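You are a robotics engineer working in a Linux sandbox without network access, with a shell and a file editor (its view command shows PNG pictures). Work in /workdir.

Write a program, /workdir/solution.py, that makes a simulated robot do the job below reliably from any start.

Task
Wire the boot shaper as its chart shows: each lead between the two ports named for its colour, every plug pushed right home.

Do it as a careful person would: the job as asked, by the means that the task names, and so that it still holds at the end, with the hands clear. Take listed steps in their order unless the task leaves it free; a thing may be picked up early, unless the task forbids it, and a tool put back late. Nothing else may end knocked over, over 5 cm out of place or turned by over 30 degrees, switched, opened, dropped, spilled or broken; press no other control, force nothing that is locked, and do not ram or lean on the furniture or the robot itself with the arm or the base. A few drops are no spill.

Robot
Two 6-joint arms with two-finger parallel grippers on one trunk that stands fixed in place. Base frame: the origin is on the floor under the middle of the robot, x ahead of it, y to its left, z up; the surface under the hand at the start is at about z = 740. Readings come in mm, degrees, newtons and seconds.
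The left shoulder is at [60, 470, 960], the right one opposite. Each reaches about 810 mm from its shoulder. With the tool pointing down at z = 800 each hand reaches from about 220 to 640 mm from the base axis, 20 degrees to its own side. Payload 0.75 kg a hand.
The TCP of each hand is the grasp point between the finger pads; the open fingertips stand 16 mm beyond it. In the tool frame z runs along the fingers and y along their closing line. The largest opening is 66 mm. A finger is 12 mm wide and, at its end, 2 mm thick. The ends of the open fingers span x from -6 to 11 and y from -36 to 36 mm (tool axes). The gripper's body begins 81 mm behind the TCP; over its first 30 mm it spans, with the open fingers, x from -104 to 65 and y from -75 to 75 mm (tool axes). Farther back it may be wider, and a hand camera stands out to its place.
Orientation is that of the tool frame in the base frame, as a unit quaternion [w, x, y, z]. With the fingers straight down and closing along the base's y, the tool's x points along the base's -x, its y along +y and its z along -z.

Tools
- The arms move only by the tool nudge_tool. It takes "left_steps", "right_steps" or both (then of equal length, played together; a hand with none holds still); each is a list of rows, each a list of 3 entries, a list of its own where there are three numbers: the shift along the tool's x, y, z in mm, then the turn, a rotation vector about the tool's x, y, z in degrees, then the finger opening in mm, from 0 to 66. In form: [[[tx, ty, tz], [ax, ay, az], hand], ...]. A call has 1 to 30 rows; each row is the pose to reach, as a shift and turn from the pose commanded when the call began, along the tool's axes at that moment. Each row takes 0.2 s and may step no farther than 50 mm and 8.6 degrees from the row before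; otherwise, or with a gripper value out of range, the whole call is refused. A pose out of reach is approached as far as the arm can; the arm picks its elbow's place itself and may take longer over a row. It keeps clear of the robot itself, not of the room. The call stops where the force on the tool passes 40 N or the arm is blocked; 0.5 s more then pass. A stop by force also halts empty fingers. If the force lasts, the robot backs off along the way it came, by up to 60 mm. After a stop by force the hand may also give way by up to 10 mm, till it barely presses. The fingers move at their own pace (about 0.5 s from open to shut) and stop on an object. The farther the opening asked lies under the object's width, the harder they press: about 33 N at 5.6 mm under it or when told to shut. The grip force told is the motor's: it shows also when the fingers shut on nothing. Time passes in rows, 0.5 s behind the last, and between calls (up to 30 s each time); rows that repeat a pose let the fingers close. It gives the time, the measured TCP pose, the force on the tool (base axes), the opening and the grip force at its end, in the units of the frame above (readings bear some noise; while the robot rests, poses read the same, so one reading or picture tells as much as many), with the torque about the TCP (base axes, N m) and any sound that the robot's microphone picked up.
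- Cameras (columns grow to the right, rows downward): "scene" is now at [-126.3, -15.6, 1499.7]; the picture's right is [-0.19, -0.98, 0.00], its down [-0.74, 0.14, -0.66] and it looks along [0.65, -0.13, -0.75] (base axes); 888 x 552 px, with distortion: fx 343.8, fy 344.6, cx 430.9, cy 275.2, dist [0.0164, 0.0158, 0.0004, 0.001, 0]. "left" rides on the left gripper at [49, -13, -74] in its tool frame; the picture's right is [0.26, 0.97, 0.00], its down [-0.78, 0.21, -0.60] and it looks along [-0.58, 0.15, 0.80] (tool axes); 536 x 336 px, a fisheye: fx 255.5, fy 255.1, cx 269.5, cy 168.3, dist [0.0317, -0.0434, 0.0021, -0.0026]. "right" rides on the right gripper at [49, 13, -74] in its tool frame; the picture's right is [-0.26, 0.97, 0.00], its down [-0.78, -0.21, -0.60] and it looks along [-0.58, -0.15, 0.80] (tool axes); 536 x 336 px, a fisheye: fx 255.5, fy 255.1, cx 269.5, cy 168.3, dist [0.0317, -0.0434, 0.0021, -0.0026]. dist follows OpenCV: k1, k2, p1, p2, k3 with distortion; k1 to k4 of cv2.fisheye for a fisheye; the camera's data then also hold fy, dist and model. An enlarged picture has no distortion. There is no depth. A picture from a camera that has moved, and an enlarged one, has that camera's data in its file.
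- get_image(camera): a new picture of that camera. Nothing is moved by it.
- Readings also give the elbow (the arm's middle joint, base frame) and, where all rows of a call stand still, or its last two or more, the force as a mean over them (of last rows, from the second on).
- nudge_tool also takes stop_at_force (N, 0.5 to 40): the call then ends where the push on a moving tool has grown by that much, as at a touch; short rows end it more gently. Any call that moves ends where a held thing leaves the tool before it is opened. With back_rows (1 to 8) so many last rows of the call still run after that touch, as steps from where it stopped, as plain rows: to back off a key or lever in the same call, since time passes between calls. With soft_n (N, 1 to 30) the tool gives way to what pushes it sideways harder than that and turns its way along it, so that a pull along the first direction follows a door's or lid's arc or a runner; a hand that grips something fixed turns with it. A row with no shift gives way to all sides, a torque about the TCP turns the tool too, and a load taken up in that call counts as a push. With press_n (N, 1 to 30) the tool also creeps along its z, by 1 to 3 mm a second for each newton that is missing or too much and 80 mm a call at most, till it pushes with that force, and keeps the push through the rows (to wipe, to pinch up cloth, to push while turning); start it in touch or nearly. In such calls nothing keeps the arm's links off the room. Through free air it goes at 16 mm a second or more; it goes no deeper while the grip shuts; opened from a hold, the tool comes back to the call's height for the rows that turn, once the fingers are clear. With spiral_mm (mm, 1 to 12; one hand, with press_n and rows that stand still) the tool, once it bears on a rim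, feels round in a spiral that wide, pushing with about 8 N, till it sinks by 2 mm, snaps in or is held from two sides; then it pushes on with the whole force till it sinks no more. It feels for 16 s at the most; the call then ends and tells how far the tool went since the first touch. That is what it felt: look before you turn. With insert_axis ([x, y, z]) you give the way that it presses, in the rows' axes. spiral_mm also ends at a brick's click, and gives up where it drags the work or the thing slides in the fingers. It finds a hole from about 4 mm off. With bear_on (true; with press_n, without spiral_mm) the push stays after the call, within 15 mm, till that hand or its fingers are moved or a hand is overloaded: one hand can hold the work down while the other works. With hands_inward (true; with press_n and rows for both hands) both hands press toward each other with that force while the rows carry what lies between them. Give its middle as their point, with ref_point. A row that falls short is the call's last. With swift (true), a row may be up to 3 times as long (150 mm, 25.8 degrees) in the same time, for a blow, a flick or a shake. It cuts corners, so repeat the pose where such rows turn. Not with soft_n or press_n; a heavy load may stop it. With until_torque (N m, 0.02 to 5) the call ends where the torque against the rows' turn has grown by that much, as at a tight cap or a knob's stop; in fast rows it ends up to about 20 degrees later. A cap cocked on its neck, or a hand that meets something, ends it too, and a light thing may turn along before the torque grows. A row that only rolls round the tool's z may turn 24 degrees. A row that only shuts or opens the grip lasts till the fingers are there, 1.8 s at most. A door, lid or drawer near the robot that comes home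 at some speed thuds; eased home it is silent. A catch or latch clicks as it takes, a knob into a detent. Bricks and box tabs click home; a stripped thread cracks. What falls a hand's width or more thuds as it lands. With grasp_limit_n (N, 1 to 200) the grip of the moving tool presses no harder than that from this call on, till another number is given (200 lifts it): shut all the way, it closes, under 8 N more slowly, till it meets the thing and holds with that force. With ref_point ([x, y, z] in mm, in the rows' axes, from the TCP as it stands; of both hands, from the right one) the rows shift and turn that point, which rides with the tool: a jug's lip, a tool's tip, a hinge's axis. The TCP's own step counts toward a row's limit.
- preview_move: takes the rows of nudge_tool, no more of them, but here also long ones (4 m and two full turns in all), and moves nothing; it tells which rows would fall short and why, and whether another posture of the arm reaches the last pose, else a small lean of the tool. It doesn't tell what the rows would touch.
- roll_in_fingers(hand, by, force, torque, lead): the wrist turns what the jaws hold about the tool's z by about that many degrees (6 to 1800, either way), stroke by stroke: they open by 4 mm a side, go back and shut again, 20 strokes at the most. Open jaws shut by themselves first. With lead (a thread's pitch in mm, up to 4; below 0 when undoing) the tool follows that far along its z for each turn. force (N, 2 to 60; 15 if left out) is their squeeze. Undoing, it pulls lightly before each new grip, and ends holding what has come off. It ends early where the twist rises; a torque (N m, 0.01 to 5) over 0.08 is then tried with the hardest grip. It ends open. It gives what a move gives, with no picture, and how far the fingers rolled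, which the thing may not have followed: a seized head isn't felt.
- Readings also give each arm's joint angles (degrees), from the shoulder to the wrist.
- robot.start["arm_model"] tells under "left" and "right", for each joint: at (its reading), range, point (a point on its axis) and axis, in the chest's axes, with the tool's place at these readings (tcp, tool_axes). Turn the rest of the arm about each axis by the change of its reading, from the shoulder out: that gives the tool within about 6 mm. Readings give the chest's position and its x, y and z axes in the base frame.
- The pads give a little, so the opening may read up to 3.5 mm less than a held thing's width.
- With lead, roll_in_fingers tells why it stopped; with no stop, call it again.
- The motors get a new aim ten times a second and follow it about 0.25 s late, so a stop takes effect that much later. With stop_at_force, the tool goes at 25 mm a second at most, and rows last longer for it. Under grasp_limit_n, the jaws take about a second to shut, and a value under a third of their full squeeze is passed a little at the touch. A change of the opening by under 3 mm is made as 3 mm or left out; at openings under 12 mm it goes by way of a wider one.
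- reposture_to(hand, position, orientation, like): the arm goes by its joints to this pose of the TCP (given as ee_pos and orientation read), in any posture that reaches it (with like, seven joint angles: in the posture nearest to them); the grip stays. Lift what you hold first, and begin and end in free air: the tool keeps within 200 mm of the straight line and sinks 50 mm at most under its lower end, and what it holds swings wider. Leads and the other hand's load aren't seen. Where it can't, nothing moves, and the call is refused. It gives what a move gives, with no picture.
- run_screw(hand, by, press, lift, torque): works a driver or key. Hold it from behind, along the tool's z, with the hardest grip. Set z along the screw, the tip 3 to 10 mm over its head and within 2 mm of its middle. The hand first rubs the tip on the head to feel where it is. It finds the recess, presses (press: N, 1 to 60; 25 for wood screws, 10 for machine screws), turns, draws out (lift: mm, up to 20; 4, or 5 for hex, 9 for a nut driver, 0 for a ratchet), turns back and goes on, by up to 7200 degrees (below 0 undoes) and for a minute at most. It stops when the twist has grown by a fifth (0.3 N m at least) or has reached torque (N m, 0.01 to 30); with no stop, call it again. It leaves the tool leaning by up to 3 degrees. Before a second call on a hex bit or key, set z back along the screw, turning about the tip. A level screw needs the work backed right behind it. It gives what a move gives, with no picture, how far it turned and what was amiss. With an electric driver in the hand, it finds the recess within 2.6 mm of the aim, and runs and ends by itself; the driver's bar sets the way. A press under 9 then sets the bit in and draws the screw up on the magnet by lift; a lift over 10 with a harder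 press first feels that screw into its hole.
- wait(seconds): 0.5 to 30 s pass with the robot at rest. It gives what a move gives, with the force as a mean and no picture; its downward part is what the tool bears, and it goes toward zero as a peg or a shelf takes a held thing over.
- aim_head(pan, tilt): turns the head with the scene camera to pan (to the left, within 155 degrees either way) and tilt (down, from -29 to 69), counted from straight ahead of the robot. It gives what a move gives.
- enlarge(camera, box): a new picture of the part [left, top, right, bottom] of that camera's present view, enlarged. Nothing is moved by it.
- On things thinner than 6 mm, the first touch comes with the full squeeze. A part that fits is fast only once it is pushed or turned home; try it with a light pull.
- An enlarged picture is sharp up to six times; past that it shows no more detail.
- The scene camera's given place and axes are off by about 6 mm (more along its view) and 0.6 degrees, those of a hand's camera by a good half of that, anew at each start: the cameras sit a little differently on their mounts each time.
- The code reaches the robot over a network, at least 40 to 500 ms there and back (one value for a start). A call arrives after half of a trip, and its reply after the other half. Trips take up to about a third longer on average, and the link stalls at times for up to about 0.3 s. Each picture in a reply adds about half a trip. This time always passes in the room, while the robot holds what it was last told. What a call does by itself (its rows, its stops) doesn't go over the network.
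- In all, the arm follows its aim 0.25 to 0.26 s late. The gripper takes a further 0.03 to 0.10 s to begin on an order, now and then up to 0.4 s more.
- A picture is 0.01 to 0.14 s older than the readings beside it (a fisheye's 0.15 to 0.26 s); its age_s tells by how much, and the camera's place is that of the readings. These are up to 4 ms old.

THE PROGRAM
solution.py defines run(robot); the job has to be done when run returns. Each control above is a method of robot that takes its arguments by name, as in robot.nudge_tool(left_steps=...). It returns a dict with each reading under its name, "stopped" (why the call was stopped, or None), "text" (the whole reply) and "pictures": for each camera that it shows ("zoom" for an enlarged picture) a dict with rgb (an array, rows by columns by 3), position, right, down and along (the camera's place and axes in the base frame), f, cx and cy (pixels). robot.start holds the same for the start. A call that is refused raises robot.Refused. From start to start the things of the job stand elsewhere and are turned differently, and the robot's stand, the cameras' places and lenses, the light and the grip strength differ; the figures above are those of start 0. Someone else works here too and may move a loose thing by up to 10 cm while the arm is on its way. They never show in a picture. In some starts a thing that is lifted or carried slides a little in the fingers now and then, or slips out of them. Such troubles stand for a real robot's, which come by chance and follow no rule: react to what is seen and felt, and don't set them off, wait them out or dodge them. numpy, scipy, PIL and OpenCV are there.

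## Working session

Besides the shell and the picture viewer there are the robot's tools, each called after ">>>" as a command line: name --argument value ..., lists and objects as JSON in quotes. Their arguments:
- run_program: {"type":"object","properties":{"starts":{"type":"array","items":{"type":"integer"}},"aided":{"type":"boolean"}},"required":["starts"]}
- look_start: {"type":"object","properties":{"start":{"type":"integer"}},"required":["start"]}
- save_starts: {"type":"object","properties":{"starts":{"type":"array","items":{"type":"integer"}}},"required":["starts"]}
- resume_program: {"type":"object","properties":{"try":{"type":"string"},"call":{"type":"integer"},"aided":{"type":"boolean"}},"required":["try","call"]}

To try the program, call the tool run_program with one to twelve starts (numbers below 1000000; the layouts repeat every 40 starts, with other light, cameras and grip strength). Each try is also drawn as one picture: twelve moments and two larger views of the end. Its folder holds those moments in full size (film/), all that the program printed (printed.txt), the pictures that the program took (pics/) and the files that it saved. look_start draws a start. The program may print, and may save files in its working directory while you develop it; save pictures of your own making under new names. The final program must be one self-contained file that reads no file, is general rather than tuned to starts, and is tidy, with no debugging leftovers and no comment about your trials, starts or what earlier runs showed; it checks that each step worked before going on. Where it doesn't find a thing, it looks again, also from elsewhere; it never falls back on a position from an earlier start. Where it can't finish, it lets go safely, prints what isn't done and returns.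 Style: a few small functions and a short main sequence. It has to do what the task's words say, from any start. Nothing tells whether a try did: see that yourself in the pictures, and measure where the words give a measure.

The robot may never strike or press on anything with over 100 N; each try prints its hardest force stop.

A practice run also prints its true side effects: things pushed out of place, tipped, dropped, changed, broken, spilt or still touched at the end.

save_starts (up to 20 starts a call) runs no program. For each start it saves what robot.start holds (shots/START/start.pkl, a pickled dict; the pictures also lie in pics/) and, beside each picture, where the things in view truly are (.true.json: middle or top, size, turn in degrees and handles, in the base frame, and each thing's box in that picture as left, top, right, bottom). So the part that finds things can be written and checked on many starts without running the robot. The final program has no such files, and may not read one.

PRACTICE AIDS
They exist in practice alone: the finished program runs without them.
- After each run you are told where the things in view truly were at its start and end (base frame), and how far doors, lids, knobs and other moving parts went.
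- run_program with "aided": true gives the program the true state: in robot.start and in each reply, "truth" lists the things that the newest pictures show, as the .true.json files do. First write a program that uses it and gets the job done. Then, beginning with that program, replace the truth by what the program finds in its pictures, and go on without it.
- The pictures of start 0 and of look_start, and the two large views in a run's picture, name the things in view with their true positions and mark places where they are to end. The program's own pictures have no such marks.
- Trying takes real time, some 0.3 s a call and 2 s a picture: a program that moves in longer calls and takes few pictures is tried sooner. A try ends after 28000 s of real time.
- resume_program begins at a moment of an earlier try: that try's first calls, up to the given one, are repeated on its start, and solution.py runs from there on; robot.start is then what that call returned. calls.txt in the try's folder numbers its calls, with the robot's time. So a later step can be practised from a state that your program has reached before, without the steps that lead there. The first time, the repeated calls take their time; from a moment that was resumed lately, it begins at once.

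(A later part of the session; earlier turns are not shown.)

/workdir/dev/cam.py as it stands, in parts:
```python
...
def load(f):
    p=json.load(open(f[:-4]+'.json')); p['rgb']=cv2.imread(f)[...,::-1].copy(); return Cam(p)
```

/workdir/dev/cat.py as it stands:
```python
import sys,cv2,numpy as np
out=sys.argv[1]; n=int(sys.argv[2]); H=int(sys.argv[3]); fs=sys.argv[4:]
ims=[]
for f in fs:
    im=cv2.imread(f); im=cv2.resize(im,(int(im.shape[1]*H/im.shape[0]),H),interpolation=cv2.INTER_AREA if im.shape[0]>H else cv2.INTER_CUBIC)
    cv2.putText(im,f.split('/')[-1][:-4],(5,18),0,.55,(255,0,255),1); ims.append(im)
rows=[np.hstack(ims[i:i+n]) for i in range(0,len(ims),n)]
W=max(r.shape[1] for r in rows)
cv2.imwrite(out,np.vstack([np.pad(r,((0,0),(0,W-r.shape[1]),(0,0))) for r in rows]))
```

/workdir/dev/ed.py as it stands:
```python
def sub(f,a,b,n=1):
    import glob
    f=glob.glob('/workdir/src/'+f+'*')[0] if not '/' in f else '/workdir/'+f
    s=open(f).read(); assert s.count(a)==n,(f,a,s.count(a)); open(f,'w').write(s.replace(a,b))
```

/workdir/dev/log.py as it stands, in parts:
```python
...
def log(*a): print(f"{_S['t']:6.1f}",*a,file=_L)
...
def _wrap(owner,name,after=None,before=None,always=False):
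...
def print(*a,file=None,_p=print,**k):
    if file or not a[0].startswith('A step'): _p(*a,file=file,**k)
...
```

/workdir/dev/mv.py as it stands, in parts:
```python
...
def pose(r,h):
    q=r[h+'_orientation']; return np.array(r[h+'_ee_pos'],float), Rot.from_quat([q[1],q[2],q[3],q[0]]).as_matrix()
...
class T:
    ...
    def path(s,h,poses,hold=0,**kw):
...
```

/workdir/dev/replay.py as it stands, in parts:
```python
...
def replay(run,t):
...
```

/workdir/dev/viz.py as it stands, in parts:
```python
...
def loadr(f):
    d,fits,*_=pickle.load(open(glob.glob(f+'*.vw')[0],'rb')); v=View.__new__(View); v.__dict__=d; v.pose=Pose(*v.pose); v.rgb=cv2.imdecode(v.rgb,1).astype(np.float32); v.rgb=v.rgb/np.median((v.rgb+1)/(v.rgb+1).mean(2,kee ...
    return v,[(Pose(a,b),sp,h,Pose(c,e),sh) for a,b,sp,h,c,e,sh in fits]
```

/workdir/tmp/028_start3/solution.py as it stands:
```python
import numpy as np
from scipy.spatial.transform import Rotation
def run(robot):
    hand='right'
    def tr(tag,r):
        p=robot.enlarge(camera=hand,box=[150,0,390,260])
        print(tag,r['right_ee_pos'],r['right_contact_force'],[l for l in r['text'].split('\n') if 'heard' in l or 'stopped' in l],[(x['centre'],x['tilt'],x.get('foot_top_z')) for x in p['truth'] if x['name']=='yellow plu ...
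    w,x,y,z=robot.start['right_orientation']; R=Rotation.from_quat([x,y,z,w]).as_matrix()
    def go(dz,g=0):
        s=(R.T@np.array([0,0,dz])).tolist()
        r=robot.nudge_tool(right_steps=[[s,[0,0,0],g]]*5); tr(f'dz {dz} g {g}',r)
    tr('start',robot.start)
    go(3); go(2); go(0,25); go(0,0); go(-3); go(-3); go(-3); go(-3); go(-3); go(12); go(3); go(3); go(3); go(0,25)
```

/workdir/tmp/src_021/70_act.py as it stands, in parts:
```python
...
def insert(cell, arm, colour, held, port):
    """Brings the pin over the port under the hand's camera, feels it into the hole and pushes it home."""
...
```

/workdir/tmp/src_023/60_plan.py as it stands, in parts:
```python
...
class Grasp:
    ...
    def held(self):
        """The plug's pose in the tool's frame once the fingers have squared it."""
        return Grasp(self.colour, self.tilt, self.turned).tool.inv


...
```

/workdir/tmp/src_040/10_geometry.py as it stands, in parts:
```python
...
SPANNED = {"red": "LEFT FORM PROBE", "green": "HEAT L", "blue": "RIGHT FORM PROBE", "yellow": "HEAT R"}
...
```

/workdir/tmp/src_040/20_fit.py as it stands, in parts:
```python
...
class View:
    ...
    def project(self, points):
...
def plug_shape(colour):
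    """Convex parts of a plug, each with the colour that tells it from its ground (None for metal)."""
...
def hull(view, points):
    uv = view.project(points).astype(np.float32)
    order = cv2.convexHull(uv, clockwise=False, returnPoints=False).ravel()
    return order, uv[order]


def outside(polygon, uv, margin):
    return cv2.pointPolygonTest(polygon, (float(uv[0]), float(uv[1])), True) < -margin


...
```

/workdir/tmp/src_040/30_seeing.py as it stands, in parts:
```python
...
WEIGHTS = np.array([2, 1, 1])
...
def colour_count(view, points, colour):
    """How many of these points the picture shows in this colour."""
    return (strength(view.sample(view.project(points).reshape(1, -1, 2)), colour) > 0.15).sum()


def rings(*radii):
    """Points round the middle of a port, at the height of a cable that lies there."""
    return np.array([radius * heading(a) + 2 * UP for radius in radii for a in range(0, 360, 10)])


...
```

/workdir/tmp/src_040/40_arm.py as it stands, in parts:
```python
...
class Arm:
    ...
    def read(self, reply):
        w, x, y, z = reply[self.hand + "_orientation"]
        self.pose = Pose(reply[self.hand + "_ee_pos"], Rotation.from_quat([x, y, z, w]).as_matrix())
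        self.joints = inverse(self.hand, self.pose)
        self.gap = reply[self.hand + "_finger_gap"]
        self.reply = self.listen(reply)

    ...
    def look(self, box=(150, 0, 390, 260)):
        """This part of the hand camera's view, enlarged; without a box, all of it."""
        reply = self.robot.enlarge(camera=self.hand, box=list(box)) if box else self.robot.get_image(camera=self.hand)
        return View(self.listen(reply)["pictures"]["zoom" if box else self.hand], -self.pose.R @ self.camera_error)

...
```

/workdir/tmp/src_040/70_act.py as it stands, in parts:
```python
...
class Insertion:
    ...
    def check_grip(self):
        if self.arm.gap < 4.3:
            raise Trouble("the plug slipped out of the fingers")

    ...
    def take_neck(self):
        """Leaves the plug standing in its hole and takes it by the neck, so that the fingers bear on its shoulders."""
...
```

```bash
cd /workdir; python3 - <<'E'
import pickle
rows=pickle.load(open('tmp/own.pkl','rb'))
for r in rows:
    if r['pre'][0][1]>5 or r['pre'][0][0]>3 or 'D' in r['ev'] or (r['z'] or 0)>1 or r['pr']>1.1:
        print(r['run'],r['v'],r['col'][:3],r['port'][-9:],'first',r['first'],'pre',r['pre'],'post',r['post'],r['ev'],r['end'],'pr',r['pr'],'z',r['z'])
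E
grep -n "INSERTED\|DRAWN\|SWEEP" runs/040_start64/log.txt | cut -c1-200
```

```text
029/3 v113 gre ORM PROBE first ([0, 0, 0, 0], 100) pre ([0, 0, 0, 0], 100) post ([0, 0, 0, 0], 100)  True pr 2.4 z 2
030/11 v099 red FORM HEAT first ([0, 0, 0, 26], 100) pre ([0, 0, 0, 26], 100) post ([5, 6, 3, 17], 98) NNN False pr 2.0 z None
030/13 v024 yel ORM PROBE first ([0, 0, 0, 0], 99) pre ([0, 0, 0, 0], 100) post ([0, 0, 0, 0], 100)  True pr 2.9 z 3
030/13 v035 yel PROBE R first ([0, 0, 0, 0], 100) pre ([0, 0, 0, 0], 100) post ([0, 0, 0, 0], 100)  True pr 0.2 z 4
030/13 v057 red HEAT L first ([0, 6, 14, 0], 86) pre ([0, 6, 14, 0], 86) post ([0, 0, 15, 0], 98)  True pr 1.4 z 1
030/13 v078 gre PROBE L first ([0, 0, 0, 0], 85) pre ([0, 0, 0, 0], 100) post ([0, 0, 0, 0], 100)  True pr 4.0 z 4
030/13 v088 gre ORM PROBE first ([0, 0, 0, 0], 100) pre ([0, 0, 0, 0], 100) post ([0, 0, 0, 0], 100) SSSS False pr 27.4 z None
030/13 v129 gre ORM PROBE first ([0, 0, 0, 0], 100) pre ([0, 0, 0, 0], 100) post ([0, 0, 0, 0], 100) SSSS False pr 27.3 z None
030/13 v162 gre ORM PROBE first ([0, 0, 0, 0], 100) pre ([0, 0, 0, 0], 100) post ([0, 0, 0, 0], 100) SSSS False pr 28.1 z None
030/13 v203 gre ORM PROBE first ([0, 0, 0, 0], 100) pre ([0, 0, 0, 0], 100) post ([0, 0, 0, 0], 100) SSSS False pr 27.6 z None
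030/13 v239 gre ORM PROBE first ([0, 0, 0, 0], 100) pre ([0, 0, 0, 0], 100) post ([0, 0, 0, 0], 100) SSSS False pr 26.3 z None
030/13 v274 gre ORM PROBE first ([0, 0, 0, 0], 100) pre ([0, 0, 0, 0], 100) post ([0, 0, 0, 0], 100) SSSS False pr 25.4 z None
030/13 v316 gre ORM PROBE first ([0, 0, 0, 0], 100) pre ([0, 0, 0, 0], 100) post ([0, 0, 0, 0], 100) SSSS False pr 26.3 z None
030/14 v037 gre ORM PROBE first ([0, 0, 0, 0], 100) pre ([0, 0, 0, 0], 100) post ([0, 0, 0, 0], 100)  True pr 3.2 z 3
030/17 v034 gre ORM PROBE first ([0, 0, 0, 0], 100) pre ([0, 0, 0, 0], 100) post ([0, 0, 0, 0], 100)  True pr 4.0 z 4
030/19 v014 red HEAT L first ([0, 0, 0, 0], 98) pre ([0, 0, 0, 0], 100) post ([0, 0, 0, 0], 100)  True pr 3.6 z 4
030/19 v042 gre ORM PROBE first ([0, 0, 0, 0], 86) pre ([0, 0, 0, 0], 86) post ([0, 0, 0, 0], 100) SSSSS False pr 26.6 z None
030/19 v099 red FORM HEAT first ([0, 0, 0, 0], 100) pre ([0, 0, 0, 0], 100) post ([0, 0, 0, 0], 100)  True pr 5.1 z 6
030/19 v125 yel ORM PROBE first ([0, 0, 0, 0], 100) pre ([0, 0, 0, 0], 100) post ([0, 0, 0, 0], 100) S True pr 2.3 z 3
030/19 v151 blu FORM HEAT first ([0, 0, 0, 0], 100) pre ([0, 0, 0, 0], 100) post ([0, 0, 0, 0], 100)  True pr 3.7 z 4
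030/19 v161 yel PROBE R first ([0, 0, 0, 0], 100) pre ([0, 0, 0, 0], 100) post ([0, 0, 0, 0], 100)  True pr 0.4 z 3
030/20 v038 gre ORM PROBE first ([28, 30, 12, 0], 82) pre ([32, 32, 14, 0], 83) post ([17, 26, 18, 14], 74)  True pr 2.0 z 3
030/20 v061 blu HEAT R first ([30, 13, 3, 0], 85) pre ([22, 13, 4, 0], 84) post ([16, 9, 5, 5], 81)  True pr 3.8 z 4
030/20 v099 blu FORM HEAT first ([0, 0, 0, 0], 100) pre ([0, 0, 0, 0], 100) post ([0, 0, 0, 0], 100)  True pr 0.2 z 3
030/21 v035 gre ORM PROBE first ([0, 0, 0, 0], 100) pre ([0, 0, 0, 0], 100) post ([0, 0, 0, 0], 100) S True pr 1.9 z 2
030/21 v051 red FORM HEAT first ([0, 0, 0, 0], 100) pre ([0, 0, 0, 0], 99) post ([0, 0, 0, 0], 100) SSSS False pr 42.0 z None
030/21 v093 red FORM HEAT first ([0, 0, 0, 0], 100) pre ([0, 0, 0, 0], 100) post ([0, 0, 0, 0], 100) S True pr 5.8 z 6
030/21 v150 blu FORM HEAT first ([0, 0, 0, 0], 99) pre ([0, 0, 0, 0], 100) post ([0, 0, 0, 0], 100)  True pr 1.9 z 2
030/23 v037 gre ORM PROBE first ([0, 0, 0, 0], 83) pre ([0, 0, 0, 0], 80) post ([0, 0, 0, 0], 97) SN True pr 1.3 z 1
030/23 v100 yel ORM PROBE first ([0, 0, 0, 0], 99) pre ([0, 0, 0, 0], 100) post ([0, 0, 0, 0], 100)  True pr 1.3 z 2
030/23 v122 yel PROBE R first ([0, 0, 0, 0], 100) pre ([0, 0, 0, 0], 100) post ([0, 0, 0, 0], 100)  True pr 0.2 z 2
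030/24 v022 gre PROBE L first ([0, 17, 7, 22], 81) pre ([7, 17, 7, 14], 77) post ([0, 0, 5, 0], 100) S True pr 0.2 z 0
032/26 v038 gre ORM PROBE first ([0, 0, 0, 0], 100) pre ([0, 0, 0, 0], 100) post ([0, 0, 0, 0], 78)  True pr -0.8 z 3
032/26 v064 blu HEAT R first ([0, 0, 0, 0], 100) pre ([0, 0, 0, 0], 100) post ([0, 0, 0, 0], 100) DSN True pr 0.1 z 0
032/33 v044 gre ORM PROBE first ([0, 0, 0, 0], 75) pre ([0, 0, 0, 0], 80) post ([0, 0, 0, 0], 76) SN False pr 11.7 z None
032/33 v115 blu HEAT R first ([0, 0, 0, 0], 98) pre ([0, 0, 0, 0], 100) post ([0, 0, 0, 0], 100) DS True pr 0.0 z 0
032/38 v055 blu FORM HEAT first ([0, 0, 0, 0], 100) pre ([0, 0, 0, 0], 100) post ([0, 0, 0, 0], 100)  True pr 1.4 z 1
033/33 v029 gre PROBE L first ([0, 6, 11, 11], 90) pre ([5, 14, 6, 4], 82) post ([1, 14, 6, 0], 76)  True pr -0.4 z 0
036/46 v081 blu HEAT R first ([0, 0, 0, 0], 96) pre ([0, 0, 0, 0], 100) post ([0, 0, 0, 0], 87) DNDN True pr -0.3 z 0
036/46 v127 yel ORM PROBE first ([31, 12, 8, 8], 81) pre ([13, 15, 8, 19], 83) post ([0, 0, 0, 0], 98) DS True pr 0.4 z 1
036/52 v021 gre PROBE L first ([0, 6, 14, 0], 86) pre ([0, 6, 14, 0], 83) post ([0, 6, 14, 8], 76)  True pr 0.2 z 0
036/52 v046 red FORM HEAT first ([0, 0, 0, 0], 92) pre ([0, 0, 0, 0], 100) post ([0, 2, 1, 0], 92)  True pr 1.2 z 0
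036/58 v044 yel PROBE R first ([0, 0, 0, 0], 100) pre ([0, 0, 0, 0], 100) post ([0, 0, 0, 0], 86) DSDSDS True pr 1.2 z 1
036/62 v010 blu HEAT R first ([11, 22, 10, 0], 73) pre ([20, 22, 9, 0], 74) post ([0, 0, 0, 0], 100)  True pr 0.7 z 0
036/71 v086 blu FORM HEAT first ([0, 0, 0, 0], 100) pre ([0, 0, 0, 0], 100) post ([0, 0, 0, 0], 100)  True pr 1.5 z 1
039/40 v021 gre PROBE L first ([15, 11, 7, 0], 86) pre ([11, 14, 7, 0], 84) post ([0, 15, 6, 17], 77)  True pr -0.1 z 0
039/51 v120 red FORM HEAT first ([0, 0, 0, 0], 100) pre ([0, 0, 0, 0], 100) post ([0, 0, 0, 0], 0)  False pr 33.3 z None
039/53 v059 red HEAT L first ([0, 3, 15, 0], 98) pre ([0, 2, 15, 0], 100) post ([0, 0, 12, 1], 100)  True pr 1.2 z 0
039/88 v045 red FORM HEAT first ([0, 0, 0, 0], 96) pre ([0, 0, 0, 0], 100) post ([0, 0, 0, 0], 29)  False pr 33.5 z None
039/88 v087 blu HEAT R first ([25, 22, 11, 0], 80) pre ([26, 22, 10, 0], 81) post ([0, 16, 13, 21], 58)  True pr 0.1 z 0
040/64 v024 gre PROBE L first ([0, 15, 9, 20], 83) pre ([5, 14, 7, 1], 82) post ([0, 8, 7, 1], 79) DS True pr 1.2 z 2
040/64 v070 gre ORM PROBE first ([0, 0, 0, 0], 100) pre ([0, 0, 0, 0], 100) post ([0, 0, 0, 0], 100)  True pr -0.0 z 4
25:  85.6 INSERTED HEAT L True true [532, 62, 789]t1 [401, 109, 747]t90
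81: 227.6   DRAWN True
82: 227.6   SWEEP
102: 273.2 INSERTED PROBE L True true [463, -35, 759]t46 [533, 6, 799]t2
154: 497.6 INSERTED LEFT FORM PROBE True true [529, 184, 797]t1 [532, 6, 801]t1
179: 586.8 INSERTED LEFT FORM HEAT True true [532, 62, 789]t0 [529, 240, 789]t1
204: 677.4 INSERTED HEAT R True true [447, -188, 747]t90 [532, -162, 789]t1
240: 813.2 INSERTED PROBE R True true [403, -125, 747]t86 [532, -106, 797]t0
274: 944.5 INSERTED RIGHT FORM PROBE True true [528, -284, 797]t2 [532, -106, 797]t0
301:1037.6 INSERTED RIGHT FORM HEAT True true [529, -340, 789]t1 [532, -162, 789]t1
325:1126.8 INSERTED START True true [531, -49, 797]t2 [392, 11, 746]t90
348:1214.7 INSERTED START SWITCH OUT True true [532, -50, 797]t0 [344, -50, 797]t1
```

```bash
cd /workdir; cat dev/log.py; cat build.sh; cat dev/seg.sh
```

```text
# ================= dev logging (monkeypatches; not part of the final program)
import pickle, time as _time, traceback
np.set_printoptions(precision=1,suppress=True,linewidth=250)
_L=open('log.txt','w',buffering=1); _S={'n':0,'t':0,'truth':None,'fits':[],'col':'red','real':_time.time()}
def log(*a): print(f"{_S['t']:6.1f}",*a,file=_L)
def _f(p):
    if p is None: return 'None'
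    return f"({p.p[0]:.0f},{p.p[1]:.0f},{p.p[2]:.0f} y{np.degrees(np.arctan2(p.R[1,0],p.R[0,0])):.0f} p{np.degrees(np.arcsin(p.R[2,0])):.0f})"
def _tr(col):
    return ' '.join(f"{np.array(x['centre']).astype(int).tolist()}t{x.get('tilt')}" for x in (_S['truth'] or []) if x['name']==col+' plug')
class _Spy:
    def __init__(s,r): s._r=r
    def __getattr__(s,k):
        v=getattr(s._r,k)
        if k in('start','Refused') or not callable(v): return v
        def call(**kw):
            r=v(**kw); _S['t']=r.get('t',_S['t'])
            if r.get('pictures') and 'truth' in r: _S['truth']=r['truth']
            ex=[l for l in r['text'].split('\n') if not l.startswith(('t:','left_','right_','chest','head','left joints','right joints','stops so far'))]
            if ex and (k not in('enlarge','get_image') or 'heard' in r['text']): log('     !',' | '.join(ex).replace('; the commanded pose now lies on the row\'s line, as far along as the tool got','').replace('the force on the tool','F').replace('; the commanded pose is now the measured one','').replace('(the readings are from after the stop)','').replace('F changed by as much as was asked','touch')[:260])
            return r
        return call
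def _save(view,tag,items,marks=()):
    _S['n']+=1; name=f"v{_S['n']:03d}_{_S['col']}_{tag}"
    im=(255*(view.rgb[...,::-1].clip(0,255)/255)**.7).astype(np.uint8).copy()
    for shape,pose,hid,col in items:
        for q in view.project(pose(outline(view,shape,pose,hid)[0]))[::2]: cv2.circle(im,(int(q[0]*16),int(q[1]*16)),14,col,-1,cv2.LINE_AA,4)
    for p,col in marks:
        q=view.project(p)
        if np.abs(q).max()<5000: cv2.drawMarker(im,(int(q[0]),int(q[1])),col,cv2.MARKER_CROSS,7)
    cv2.imwrite(name+'.jpg',im)
    d=dict(view.__dict__); d['pose']=(view.pose.p,view.pose.R); d['rgb']=cv2.imencode('.png',view.rgb.clip(0,255).astype(np.uint8))[1]
    pickle.dump((d,[(g.p,g.R,sp,h,r.p,r.R,sh) for _,g,sp,h,r,sh in _S['fits']],_S.pop('extra',None)),open(name+'.vw','wb'))
    _S['fits'].clear()
    return name[:4]
_fit=fit
def fit(view,shape,guess,spread,hiding=(),**k):
    r=_fit(view,shape,guess,spread,hiding,**k); _S['view']=view; _S['fits'].append((shape,guess,spread,hiding,r[0],r[1])); return r
def _wrap(owner,name,after=None,before=None,always=False):
    f=owner[name] if isinstance(owner,dict) else getattr(owner,name)
    def g(*a,**k):
        if before: before(*a,**k)
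        try: r=f(*a,**k)
        except Exception:
            if always: after(None,*a,**k)
            raise
        if after: after(r,*a,**k)
        return r
    if isinstance(owner,dict): owner[name]=g
    else: setattr(owner,name,g)
_G=globals(); _clear=lambda *a,**k:_S['fits'].clear()
_wrap(Arm,'look',lambda r,*a,**k:_S.__setitem__('view',r))
def _a_sight(r,view,colour,guesses,hiding=(),spread=None):
    p,s=r; _S['rating']=s
    if spread:
        guess=guesses[10] if len(guesses)>20 else guesses[7]; _S['extra']=(guess.p,guess.R,hiding)
        _S['vn']=_save(view,'sight' if len(guesses)>20 else 'held',[(plug_shape(colour),p,hiding,(255,255,0) if s@WEIGHTS>2.2 else (0,0,255))])
        if len(guesses)>20: log('   sight',_S['vn'],_f(p),'d',p.p-guess.p,np.round(s*100).astype(int))
    else: _S.setdefault('conf',[]).append(f"{_f(p)}{s@WEIGHTS:.1f}/{s[0]:.2f}")
_wrap(_G,'sight',_a_sight,_clear)
def _a_cable(r,cell,arm,colour,guess):
    _S['extra']=(guess.p,guess.R,arm.fingers())
    log('   cable',_save(_S['view'],'cable',[],[(guess.p,(0,0,255))]+([(r((x,0,0)),(255,255,0)) for x in (-8,0,8)] if r else [])),_f(r),'guess',_f(guess))
_wrap(_G,'find_cable',_a_cable)
def _heldtxt(I,sh):
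    d=Grasp(I.colour).tool@I.held; return f"pad {I.held.inv(PAD)} tilt {angle(I.held.R[:,0],UP):.0f} rot {turn_vector(d.R).round().astype(int)} {np.round(sh*100).astype(int)}"
_wrap(Insertion,'see_hold',lambda r,I:log('   held',_S['vn'],r,_heldtxt(I,_S['rating']),'gap',I.arm.gap))
def _a_look(r,I,*a,**k):
    D=[f for f in _S['fits'] if f[0] is DISC]; H=[f for f in _S['fits'] if f[0] is not DISC]
    if not H: return
    sh,g,sp,h,p,s=next(f for f in D if f[4] is I.disc); g=D[0][1]; P=I.arm.pose@I.held; hf=max(H,key=lambda f:f[5]@WEIGHTS)
    if len(D)>1: log('   SEEK',[int(f[5][0]*100) for f in D])
    log('   look',_save(_S['view'],'disc',[(sh,p,h,(0,0,255)),(hf[0],hf[4],hf[3],(255,255,0))]),_heldtxt(I,hf[5]),'disc d',p.p-g.p,int(s[0]*100),'tip',I.offset(14+I.pin)[:2],'gap %.1f'%I.gap(),'pr %.1f'%(I.proud or 0),'lean',(-(p.inv@P).R[:2,0]*57.3).round().astype(int),'tz',[(int(x['centre'][2]),x.get('tilt')) for x in (_S['truth'] or []) if x['name']==I.colour+' plug' and np.hypot(*(np.array(x['centre'])-p.p)[:2])<60])
_wrap(Insertion,'look',_a_look,_clear,True)
_wrap(Arm,'push',lambda r,arm,pose,force,**k:log('    push',np.round(force).astype(int),'err',arm.pose.p-pose.p,'F',arm.reply[arm.hand+'_contact_force'],'g',arm.gap))
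_wrap(Insertion,'enter',lambda r,I:log('  ENTERED',r,'az',I.azimuth,'q',I.arm.joints.astype(int)))
_wrap(Insertion,'run',lambda r,I:log('INSERTED',I.port,I.done,'true',_tr(I.colour)))
_mr=match_rig
def match_rig(*a,**k):
    r=_mr(*a,**k); _S.setdefault('rigs',[]).append(r); return r
def _a_port(r,view,port,guess):
    cell=_S['cell']
    ms=[(rig((*PORTS[port],DECK))-cell.port(port).p,np.tanh(2*c).sum()) for rig,c in _S['rigs'][-5:]]
    if r is None: log('   DOUBT'); r=cell.port(port)
    _S['extra']=(cell.rig.p,cell.rig.R,port,set(cell.filled))
    log('   port',_save(view,'port',[],[(r((*(np.array(PORTS[n])-PORTS[port]),0)),(0,0,255) if n==port else (255,255,0)) for n in PORTS]),port,'off',r.p-cell.port(port).p,'exp',guess.p-cell.port(port).p,' '.join(f"{o[1]:.0f}:{s:.2f}" for o,s in ms))
_wrap(_G,'find_port',_a_port)
_wrap(Arm,'calibrate',lambda r,a:log('calib',a.hand,a.camera_error,np.round(max(f[5].sum() for f in _S['fits']),2),_save(_S['view'],'cal',[(finger_shape(a.gap),a.pose@Pose(a.camera_error),(),(255,255,0))])),_clear)
def _a_follow(r,a,route,*x,**k):
    g=forward(a.hand,route[-1]); e=a.pose.p-g.p
    if np.linalg.norm(e)>(6 if len(route)<8 else 14) and 'stop_at_force' not in k: log('     move',len(route),a.pose.p,'err',e,'rot',turn_vector(a.pose.R@g.R.T),'sag',a.sag,'' if k.get('free',True) else 'touch')
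_wrap(Arm,'follow',_a_follow)
_wrap(Arm,'touch_down',lambda r,a,p,*x:log('    down',a.pose.p,'err',a.pose.p-p.p,'F',a.reply[a.hand+'_contact_force'],'dt %.1f'%(_S['t']-_S['t0']),'g',a.gap),lambda *a:_S.__setitem__('t0',_S['t']))
_wrap(Arm,'grip',lambda r,a,o,sq=200:log('     grip',round(o),sq,'->',a.gap,a.reply[a.hand+'_finger_force'],a.pose.p))
def _a_lead(r,c,col):
    _S['col']=r or col
    if c.covered or r: log('   covered',c.covered,col,'WAY '+r if r else '')
_wrap(_G,'in_the_way',_a_lead)
def _a_confirm(r,c,colour,view=None,hiding=()):
    n=_save(view or c.view,'scene',[(plug_shape(k),p,(),(255,0,255) if k!=colour else (255,255,0)) for k in c.loose for p in c.loose[k]])
    log('SURVEY' if view is None else 'SEARCH',n,colour,' '.join(_f(p) for p in c.loose[colour]),'| true',_tr(colour))
    log('   conf',' '.join(_S.pop('conf',[])))
_wrap(Cell,'confirm',_a_confirm)
def _a_best(r,c,colour,aside):
    if r: log('PLAN',r.hand,'CABLE'*r.by_cable,_f(r.target),f"t{r.grasp.tilt}/{r.grasp.turned}{'' if r.grasp.rear==BODY else 'r%d'%r.grasp.rear} c{r.grasp.cost:.0f} ->",_f(r.spot@(Grasp(colour) if r.port else r.grasp.squared).tool.inv) if r.spot else '',r.port or '')
_wrap(_G,'choose_move',_a_best)
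_wrap(_G,'adjusted',lambda r,c,h,t,g,s:r is g or log('   adjusted c%.0f'%r.cost))
_wrap(Insertion,'draw_out',lambda r,I:log('  DRAWN',r))
_wrap(Insertion,'wound',lambda r,I,v:r and log('  WOUND'))
_wrap(Insertion,'unplug',lambda r,I:log('  UNPLUGGED',I.port),lambda I:log('UNPLUG',I.colour,I.port,I.arm.hand,I.azimuth))
_wrap(Plan,'retreat',lambda r,p,h,port:log('  RETREAT',_f(r@p.slanted.tool.inv)))
_wrap(Insertion,'sweep',None,lambda *a:log('  SWEEP'))
_wrap(Insertion,'take_neck',None,lambda *a:log('  NECK'))
_wrap(_G,'recover',None,lambda *a:log('  RECOVER',repr(__import__('sys').exc_info()[1])[:150]))
_sv=Cell.survey
def _survey(c):
    h=set(c.filled)
    try: _sv(c)
    except Exception as e: log('TROUBLE survey',repr(e)[:200]); raise
    if h-set(c.filled): log('LOST',h-set(c.filled))
Cell.survey=_survey
_adv=advance
def advance(cell):
    try:
        pickle.dump((set(cell.filled),cell.tries,cell.shift,cell.shifts,(cell.rig.p,cell.rig.R),{h:(a.sag,a.camera_error,a.opening) for h,a in cell.arms.items()}),open(f"state_{_S['t']:.1f}.pkl",'wb'))
        _adv(cell)
    except Exception as e:
        log('TROUBLE',repr(e)[:200])
        if not isinstance(e,Trouble):
            log(traceback.format_exc())
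            if not isinstance(e,cell.robot.Refused): raise
        _S['bad']=_S.get('bad',0)+(.3 if 'no way' in repr(e) else 1)
        if _S['bad']>=_S.get('cap',13): raise _Enough()
        raise Trouble('')
    if sum(cell.tries.values())>=34 and len(cell.filled)<10: raise _Enough()
class _Enough(Exception): pass
def print(*a,file=None,_p=print,**k):
    if file or not a[0].startswith('A step'): _p(*a,file=file,**k)
_run=run
_wrap(Cell,'prepare',lambda r,c:_S.__setitem__('cell',c))
def _zooms():
    c=_S['cell']; c.clear()
    for port,I in c.filled.items():
        m=c.wide.project(c.port(port)((0,0,15))); v=c.enlarge(m-(74,46),m+(74,46)); _S['col']=I.colour
        _S['extra']=(port,c.port(port).p,c.port(port).R,I.disc.p,I.disc.R,I.standing.p,I.standing.R,I.azimuth,[x for x in (_S['truth'] or []) if x['name']==I.colour+' plug'])
        _save(v,'final',[])
def run(robot):
    try: _run(_Spy(robot)); _zooms()
    except _Enough: log('CAPPED')
    except Exception: log('CRASH',traceback.format_exc()); print('CRASH',traceback.format_exc()[-600:])
    log('END real',int(_time.time()-_S['real']))
#!/bin/bash
# ./build.sh        -> clean solution.py ;  ./build.sh log [extra files] -> with dev logging
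cd /workdir
if [ "$1" = log ]; then shift; cat src/*.py dev/log.py "$@" > solution.py; else cat src/*.py > solution.py; fi
python -c "import ast;ast.parse(open('solution.py').read())" && wc -l solution.py
#!/bin/bash
# seg.sh run t0 t1 [grep]
awk -v a=$2 -v b=$3 '$1>=a && $1<=b' runs/$1/log.txt | sed 's/  */ /g; s/\[ /[/g; s/ \]/]/g; s/\. / /g; s/\.\]/]/g' | grep -E "${4:-.}" | cut -c1-190
```

```bash
cd /workdir; dev/seg.sh 040_start64 140 275; ls runs/040_start64/v02*.jpg runs/040_start64/v03*.jpg
```

```text
 142.0 port v019 PROBE L off [0.2 -12.9 -1] exp [0 0 0] -70:4.81 -14:6.55 -13:6.57 43:4.64 44:4.67
 142.0 look v020 pad [-1.6 0.3 2.2] tilt 55 rot [0 0 0] [100 97 100] disc d [0.4 0.1 0.1] 100 tip [-111.1 3.7] gap 56.6 pr 56.6 lean [9 5] tz []
 148.3 SEEK [81, 83, 82, 81]
 148.3 look v021 pad [-1.6 -0.3 1.4] tilt 55 rot [0 0 0] [89 97 100] disc d [4.9 5.4 1.7] 83 tip [-14.9 -10.5] gap 22.4 pr 22.4 lean [1 2] tz [(817, 2)]
 151.0 look v022 pad [-1.5 -0.5 1.3] tilt 54 rot [0 1 1] [80 98 100] disc d [-4.2 -1.1 2] 83 tip [4.2 2.1] gap 15.4 pr 17.4 lean [-1 -1] tz [(812, 1)]
 152.9 look v023 pad [-1.5 -0.6 1.2] tilt 53 rot [0 2 1] [70 91 99] disc d [-0.6 -0.5 -0.2] 84 tip [-0 2.2] gap 14.3 pr 14.5 lean [-1 -1] tz [(812, 1)]
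 154.9 look v024 pad [-1.4 -0.6 1.3] tilt 54 rot [0 1 0] [66 90 98] disc d [-1.5 -0.5 0.6] 82 tip [0.6 0.6] gap 14.9 pr 15.2 lean [1 0] tz [(813, 2)]
 157.7 move 5 [533.2 -3 822.4] err [2.6 -1 6.7] rot [0.2 -0.3 0.4] sag [-0.2 -2 -0.2 0.2 -0.2 -0.7] touch
 160.7 push [0 0 -6] err [2.1 -0.4 6.2] F [1.0, -0.5, -1.7] g 11.3
 160.7 look v025 pad [-1.5 -0.3 1.2] tilt 53 rot [0 2 1] [87 91 99] disc d [1 0.6 -0.3] 83 tip [1.7 -0.3] gap 12.5 pr 13.1 lean [-1 0] tz [(810, 2)]
 162.8 look v026 pad [-1.2 -0.3 1.3] tilt 54 rot [-1 1 0] [92 94 99] disc d [-0.1 -0.2 -0.6] 83 tip [-1.8 0.4] gap 16.9 pr 16.9 lean [1 0] tz [(814, 3)]
 164.8 look v027 pad [-1.8 -0.4 1.3] tilt 54 rot [-1 1 0] [89 97 100] disc d [0.5 -0 0.1] 80 tip [1.2 -0.7] gap 20.6 pr 21.1 lean [0 0] tz [(818, 2)]
 166.8 look v028 pad [-1.8 -0.4 1.1] tilt 54 rot [-1 1 0] [95 89 96] disc d [-2 -0.5 1.3] 81 tip [3.4 0.3] gap 17.2 pr 18.7 lean [0 -1] tz [(816, 2)]
 168.8 look v029 pad [-1.9 -0.5 0.9] tilt 55 rot [-1 0 0] [93 89 99] disc d [-0.1 -0.2 -0.6] 82 tip [0.3 -0.4] gap 16.0 pr 16.1 lean [1 0] tz [(814, 2)]
 171.8 move 6 [530.7 -2.4 822.9] err [0.7 -0.2 7] rot [0.5 -0.6 -0.1] sag [0.1 -1.8 -0.2 -0.2 0.2 0.2] touch
 174.8 push [0 0 -6] err [1.2 0 6.6] F [-1.1, -2.7, 0.5] g 11.3
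 174.8 look v030 pad [-1.6 -0.4 1.1] tilt 53 rot [-1 2 0] [97 94 95] disc d [1.9 0.7 0.2] 83 tip [0.5 -0.1] gap 12.8 pr 13.0 lean [-2 0] tz [(810, 0)]
 176.8 look v031 pad [-1.5 -0.3 1.4] tilt 51 rot [-1 4 1] [97 89 99] disc d [0 0.3 -0.5] 82 tip [1.3 0.2] gap 14.1 pr 14.7 lean [-3 0] tz [(812, 2)]
 182.6 push [0 0 -6] err [1.2 -0.1 3.5] F [-2.7, -3.4, 0.1] g 11.3
 182.6 look v032 pad [-1.8 -0.4 1.4] tilt 50 rot [-2 5 1] [100 98 99] disc d [-0.3 -0.2 -1.1] 85 tip [2.7 0.6] gap 10.4 pr 11.6 lean [0 0] tz [(808, 5)]
 186.8 push [0 0 -14] err [-0 -0.6 -2] F [9.1, 13.7, -5.0] g 11.3
 186.8 look v033 pad [-1.6 -0.3 0.8] tilt 48 rot [-2 7 0] [100 100 100] disc d [0.1 -0 0] 87 tip [2.1 0.4] gap 5.0 pr 5.7 lean [-2 -1] tz [(802, 2)]
 186.8 ENTERED True az 20 q [51 52 68 -62 27 83]
 191.2 push [0 0 -15] err [-0.2 0.2 1.3] F [5.8, 9.6, -2.9] g 11.3
 191.2 look v034 pad [-1.3 -0.7 0.9] tilt 48 rot [-2 7 0] [93 100 100] disc d [0.2 -0.2 0.3] 89 tip [2.1 0.5] gap 3.8 pr 4.5 lean [-3 -1] tz [(801, 2)]
 196.4 push [0 0 -21] err [-0.4 0.6 2.9] F [-5.7, -7.6, -0.2] g 11.3
 196.4 look v035 pad [-1.3 -0.7 0.7] tilt 48 rot [-2 7 1] [77 100 99] disc d [-0.3 -0 -0.2] 88 tip [1.9 0.4] gap 3.7 pr 4.3 lean [-3 -1] tz [(801, 1)]
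 201.4 push [0 0 -25] err [-0.1 0.8 3.4] F [-3.4, 0.5, 1.0] g 11.3
 201.4 look v036 pad [-1 -0.4 0.8] tilt 48 rot [-2 7 1] [100 100 100] disc d [0 0.3 0.1] 88 tip [2.4 0.5] gap 3.5 pr 4.2 lean [-3 0] tz [(801, 2)]
 206.8 push [0 0 -29] err [-1.8 0.1 0.3] F [-3.8, -2.5, -0.1] g 11.3
 206.8 look v037 pad [2 -0.7 2] tilt 45 rot [-1 10 1] [100 100 100] disc d [0.1 -0.3 0.1] 87 tip [2.5 0.6] gap 2.5 pr 3.0 lean [-5 -1] tz [(800, 1)]
 210.3 ! stopped in row 10 (right hand): F passed its limit at 40 N 
 210.3 push [0 0 -32] err [-1.9 -0 3] F [-3.9, -2.2, 1.9] g 11.3
 210.3 look v038 pad [3.4 -0.4 1.8] tilt 45 rot [-1 10 1] [100 0 99] disc d [-0.3 -0.1 -0] 88 tip [2.6 0.6] gap 2.2 pr 2.7 lean [-6 -1] tz [(799, 2)]
 213.3 ! stopped in row 9 (right hand): F passed its limit at 40 N 
 213.3 push [0 0 -32] err [-1.8 0.1 4.8] F [-3.1, -3.9, 3.5] g 11.3
 213.3 look v039 pad [3.8 -0.3 1.8] tilt 45 rot [-1 10 1] [100 0 100] disc d [-0 0.2 0.4] 86 tip [2.8 0.7] gap 2.2 pr 2.7 lean [-6 -1] tz [(799, 1)]
 218.1 push [0 0 12] err [1 0.5 3.1] F [-0.1, 2.0, -13.4] g 11.3
 219.7 look v040 pad [3.6 -0.5 2.4] tilt 47 rot [-1 8 2] [100 86 100] disc d [0.7 0.3 -0.2] 80 tip [3.2 0.7] gap 5.9 pr 6.8 lean [-5 -1] tz [(803, 2)]
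 223.6 push [0 0 21] err [0.9 0.6 2.8] F [-3.9, -2.8, -21.5] g 11.3
 225.2 look v041 pad [3.3 -0.8 2.4] tilt 50 rot [-1 5 2] [71 93 100] disc d [-0.3 -0.4 0.2] 82 tip [4.2 0.9] gap 9.3 pr 10.8 lean [-2 0] tz [(807, 5)]
 227.6 move 3 [530.3 -4.1 819.5] err [-0.7 -2 -6.8] rot [-0.1 0.3 -0.4] sag [0 -2 -0.3 -0.1 0.3 0] touch
 227.6 look v042 pad [3.7 -0.9 2] tilt 52 rot [-1 3 1] [72 90 100] disc d [-0.3 0 -0.6] 86 tip [-1.8 -2.6] gap 16.0 pr 16.0 lean [3 0] tz [(813, 7)]
 227.6 DRAWN True
 227.6 SWEEP
 229.5 look v043 pad [3.5 -0.7 2.1] tilt 53 rot [-1 1 1] [93 94 100] disc d [0.7 0.1 0.5] 83 tip [-1.3 -0.7] gap 13.7 pr 13.7 lean [2 0] tz [(811, 5)]
 231.5 look v044 pad [3.6 -0.4 2] tilt 55 rot [-1 0 1] [96 96 99] disc d [0.3 0.2 0.2] 86 tip [-2.4 -1] gap 13.8 pr 13.8 lean [2 1] tz [(811, 4)]
 233.6 look v045 pad [3.8 -0.3 1.6] tilt 55 rot [-1 0 0] [90 96 100] disc d [0.1 0.2 0.7] 100 tip [-0.3 0.1] gap 17.6 pr 17.6 lean [0 0] tz [(815, 2)]
 242.3 look v046 pad [3.6 -0.5 1.8] tilt 56 rot [-1 -1 0] [94 91 96] disc d [0.1 -0 -0.3] 80 tip [-0.1 -0.3] gap 24.6 pr 24.6 lean [0 0] tz [(822, 2)]
 244.4 look v047 pad [3.6 -0.4 1.8] tilt 56 rot [-1 -1 0] [100 86 99] disc d [0.3 0.1 0.4] 83 tip [0 -1.1] gap 16.1 pr 16.1 lean [1 0] tz [(813, 2)]
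 250.5 push [0 0 -6] err [1.2 0.3 0.6] F [2.3, 2.5, -3.2] g 11.3
 250.5 look v048 pad [4 -0.7 2] tilt 56 rot [-2 -1 1] [88 82 100] disc d [-2.8 -1.1 1.3] 73 tip [4.3 1.5] gap 5.9 pr 7.0 lean [0 0] tz [(804, 2)]
 250.5 ENTERED True az 20 q [52 52 72 -82 27 103]
 254.9 push [0 0 -15] err [0 0.1 -0.3] F [-1.3, -1.5, -2.6] g 11.3
 254.9 look v049 pad [3.9 -0.8 2] tilt 56 rot [-2 -1 0] [69 100 100] disc d [2.6 0.8 -0.7] 76 tip [1.9 0.5] gap 2.8 pr 3.2 lean [0 0] tz [(800, 2)]
 259.9 push [0 0 -21] err [-0.1 0.1 2.2] F [-4.5, -4.3, 1.4] g 11.3
 259.9 look v050 pad [3.9 -0.4 2.7] tilt 56 rot [-2 -1 1] [93 100 99] disc d [0.2 0.4 -0.2] 78 tip [2.4 0.7] gap 2.0 pr 2.5 lean [-1 0] tz [(799, 2)]
 263.1 ! stopped in row 9 (right hand): F passed its limit at 40 N 
 263.1 push [0 0 -25] err [-0.1 0.2 3.5] F [-2.4, -2.8, 2.1] g 11.3
 263.1 look v051 pad [4.2 -0.5 3.1] tilt 55 rot [-2 0 1] [93 0 100] disc d [0.1 -0.1 0.5] 79 tip [3.1 1.1] gap 1.6 pr 2.2 lean [-1 0] tz [(799, 2)]
 266.1 ! heard: snap | stopped in row 9 (right hand): F passed its limit at 40 N 
 266.1 push [0 0 -29] err [-0.2 0.2 3.5] F [-3.2, -5.0, 4.0] g 11.3
 267.5 look v052 pad [3.8 -0.2 0.7] tilt 55 rot [-2 0 1] [94 0 100] disc d [-0.6 -0 -0.3] 79 tip [1.4 0.5] gap 1.0 pr 1.2 lean [-1 0] tz [(799, 2)]
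 271.1 grip 25 200 -> 25.4 0.1 [533.7 -0.7 806]
 273.2 INSERTED PROBE L True true [463, -35, 759]t46 [533, 6, 799]t2
runs/040_start64/v020_green_disc.jpg
runs/040_start64/v021_green_disc.jpg
runs/040_start64/v022_green_disc.jpg
runs/040_start64/v023_green_disc.jpg
runs/040_start64/v024_green_disc.jpg
runs/040_start64/v025_green_disc.jpg
runs/040_start64/v026_green_disc.jpg
runs/040_start64/v027_green_disc.jpg
runs/040_start64/v028_green_disc.jpg
runs/040_start64/v029_green_disc.jpg
runs/040_start64/v030_green_disc.jpg
runs/040_start64/v031_green_disc.jpg
runs/040_start64/v032_green_disc.jpg
runs/040_start64/v033_green_disc.jpg
runs/040_start64/v034_green_disc.jpg
runs/040_start64/v035_green_disc.jpg
runs/040_start64/v036_green_disc.jpg
runs/040_start64/v037_green_disc.jpg
runs/040_start64/v038_green_disc.jpg
runs/040_start64/v039_green_disc.jpg
```

```bash
cd /workdir; R=runs/040_start64; python dev/cat.py tmp/m.png 4 380 $R/v020*.jpg $R/v021*.jpg $R/v024*.jpg $R/v039*.jpg $R/v042*.jpg $R/v045*.jpg $R/v046*.jpg $R/v052*.jpg
```

```text
(no output)
```

View /workdir/tmp/m.png

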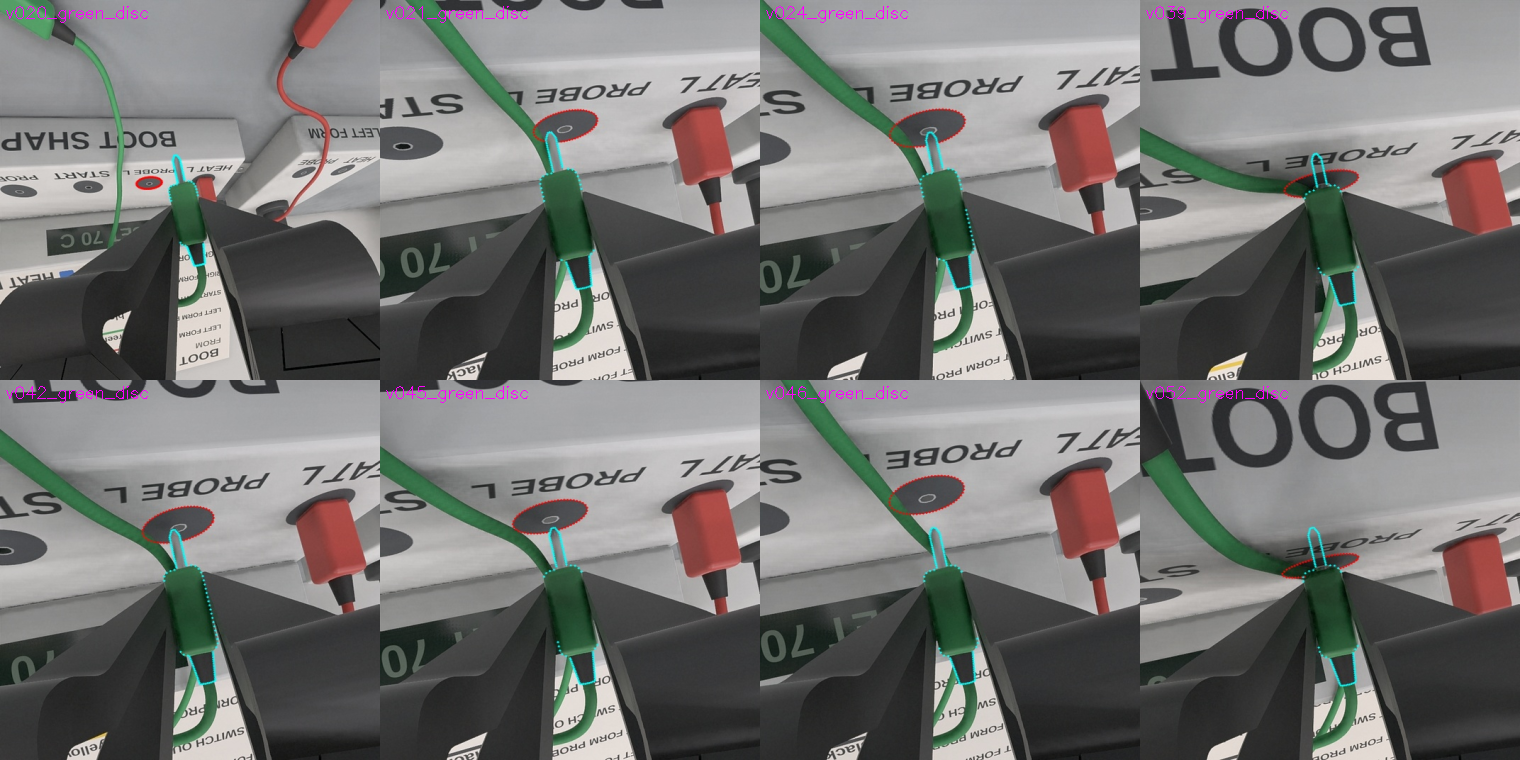

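```bash
cd /workdir; python - <<'E'
import sys; sys.path.insert(0,'dev')
from ed import sub
sub('70','''        self.done = False

    def tool(self, gap):''','''        self.done = self.fouled = False

    def tool(self, gap):''')
sub('70','''    def wound(self, view):
        """Whether the picture shows the lead's own cable across the root of the pin."""
        plug = self.arm.pose @ self.held
        body = hull(view, plug(plug_shape(self.colour)[0][0]))[1]
        probes = plug([(x, y, 0) for x in range(16, 27) for y in range(-4, 5, 2)])
        clear = [outside(body, uv, 3) for uv in view.project(probes)]
        return self.colour in SPANNED and sum(clear) > 9 and colour_count(view, probes[clear], self.colour) > 9
''','''    def own_cable(self, view, probes):
        """At how many of these points the picture shows the lead's own cable."""
        body = hull(view, self.arm.pose(self.held(plug_shape(self.colour)[0][0])))[1]
        clear = [outside(body, uv, 3) for uv in view.project(probes)]
        return colour_count(view, probes[clear], self.colour) if self.colour in SPANNED and any(clear) else 0

    def wound(self, view):
        """Whether the picture shows the lead's own cable across the root of the pin."""
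        root = [(x, y, 0) for x in range(16, 27) for y in range(-4, 5, 2)]
        return self.own_cable(view, self.arm.pose(self.held(root))) > 9
''')
sub('70','''        """Brings the pin's tip just over the hole, or this far beyond it."""''','''        """Brings the pin's tip just over the hole, or this far beyond it, and notes if its cable hangs close by."""''')
sub('70','''            self.check_grip()
            self.look()
            if np.linalg''','''            self.check_grip()
            self.fouled = self.own_cable(self.look(), self.disc(rings(10, 13))) > 7
            if np.linalg''')
sub('70','''(2.7 if self.colour == "black" else 1.5)''','''(2.7 if self.colour == "black" else 0.8 if self.fouled else 1.5)''')
sub('70','''                self.take_neck()
            else:
                if again:''','''                self.take_neck()
            elif self.fouled:
                break
            else:
                if again:''')
E
sed -n '/def drive_home/,/def unplug/p' src/70*; sed -n '/def approach/,/def align/p' src/70* | tail -8; grep -n "def outside" -A8 src/20*
```

```text
    def drive_home(self):
        """Enters the plug and seats it. If it jams it is taken by the neck; if it stops just short, tried anew."""
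        for again in (False, True, True, True):
            if self.gap() < self.pin - 2 and (self.gap() > 4 or not self.draw_out()):
                self.take_neck()
            elif self.fouled:
                break
            else:
                if again:
                    self.sweep()
                if not self.enter():
                    continue
            self.seat()
            if self.home():
                self.done = True
                return
        if not self.arm.snapped:
            self.draw_out()
        raise Trouble(f"the plug did not go right home in {self.port}")

    def unplug(self):
        arm.glide(self.tool(self.pin + 14).shifted(-10 * heading(self.azimuth)))
        view = self.look(1.5, afield=True)
        if wound and self.wound(view):
            raise Trouble("the cable has wound round the pin")
        if self.crossed(view):
            self.sweep()

    def align(self, ahead):
81:def outside(polygon, uv, margin):
82-    return cv2.pointPolygonTest(polygon, (float(uv[0]), float(uv[1])), True) < -margin
83-
84-
85-def part_mean(values, parts, k):
86-    return values[parts == k].sum() / max((parts == k).sum(), 1)
87-
88-
89-def outline(view, shape, pose, hiding=()):
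```

```bash
cd /workdir; python - <<'E'
import sys; sys.path.insert(0,'dev')
from ed import sub
sub('70','''            elif self.fouled:
                break''','''            elif again and self.fouled:
                break''')
sub('70','''        """Enters the plug and seats it. If it jams it is taken by the neck; if it stops just short, tried anew."""''',
'''        """Enters the plug and seats it. If it jams it is taken by the neck; if it stops just short, it is tried anew,
        unless its own cable is in the way."""''')
E
cat > dev/t76.py <<'E'
# own cable count with the program's margin, on the last look before the first push
exec(open('/workdir/dev/replay.py').read())
from multiprocessing import Pool
rows=pickle.load(open('tmp/own.pkl','rb'))
def job(r):
    d=f"runs/{r['run'][:3]}_start{r['run'][4:]}"; n=r['v']; col=r['col']
    v,fits=loadr(f'{d}/{n}')
    D=[f for f in fits if len(f[4])==1]; H=[f for f in fits if len(f[4])==3]
    disc=max(D,key=lambda f:f[4][0]); plug=max(H,key=lambda f:f[4]@WEIGHTS)[3]
    body=hull(v,plug(plug_shape(col)[0][0]))[1]
    pr=disc[3](rings(10,13)); clear=[outside(body,uv,3) for uv in v.project(pr)]
    return int(colour_count(v,pr[clear],col)) if any(clear) else 0
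if __name__=='__main__':
    c=Pool(2).map(job,rows)
    print(sorted((k,r['run'],r['pr']) for k,r in zip(c,rows) if k>2))
E
python dev/t76.py
cat >> dev/log.py <<'E'
_wrap(Insertion,'align',lambda r,I,a:I.fouled and log('  FOULED'))
E
awk 'length>120' src/*.py
```

```text
[(3, '036/73', 0.3), (4, '030/14', -0.3), (6, '030/13', 1.4), (6, '036/52', 0.2), (13, '030/20', 3.8), (14, '033/33', -0.4), (14, '039/40', -0.1), (14, '040/64', 1.2), (15, '036/46', 0.4), (17, '030/24', 0.2), (22, '036/62', 0.7), (22, '039/88', 0.1), (32, '030/20', 2.0)]
```

```bash
cd /workdir; ./build.sh log
```

```text
1833 solution.py
```

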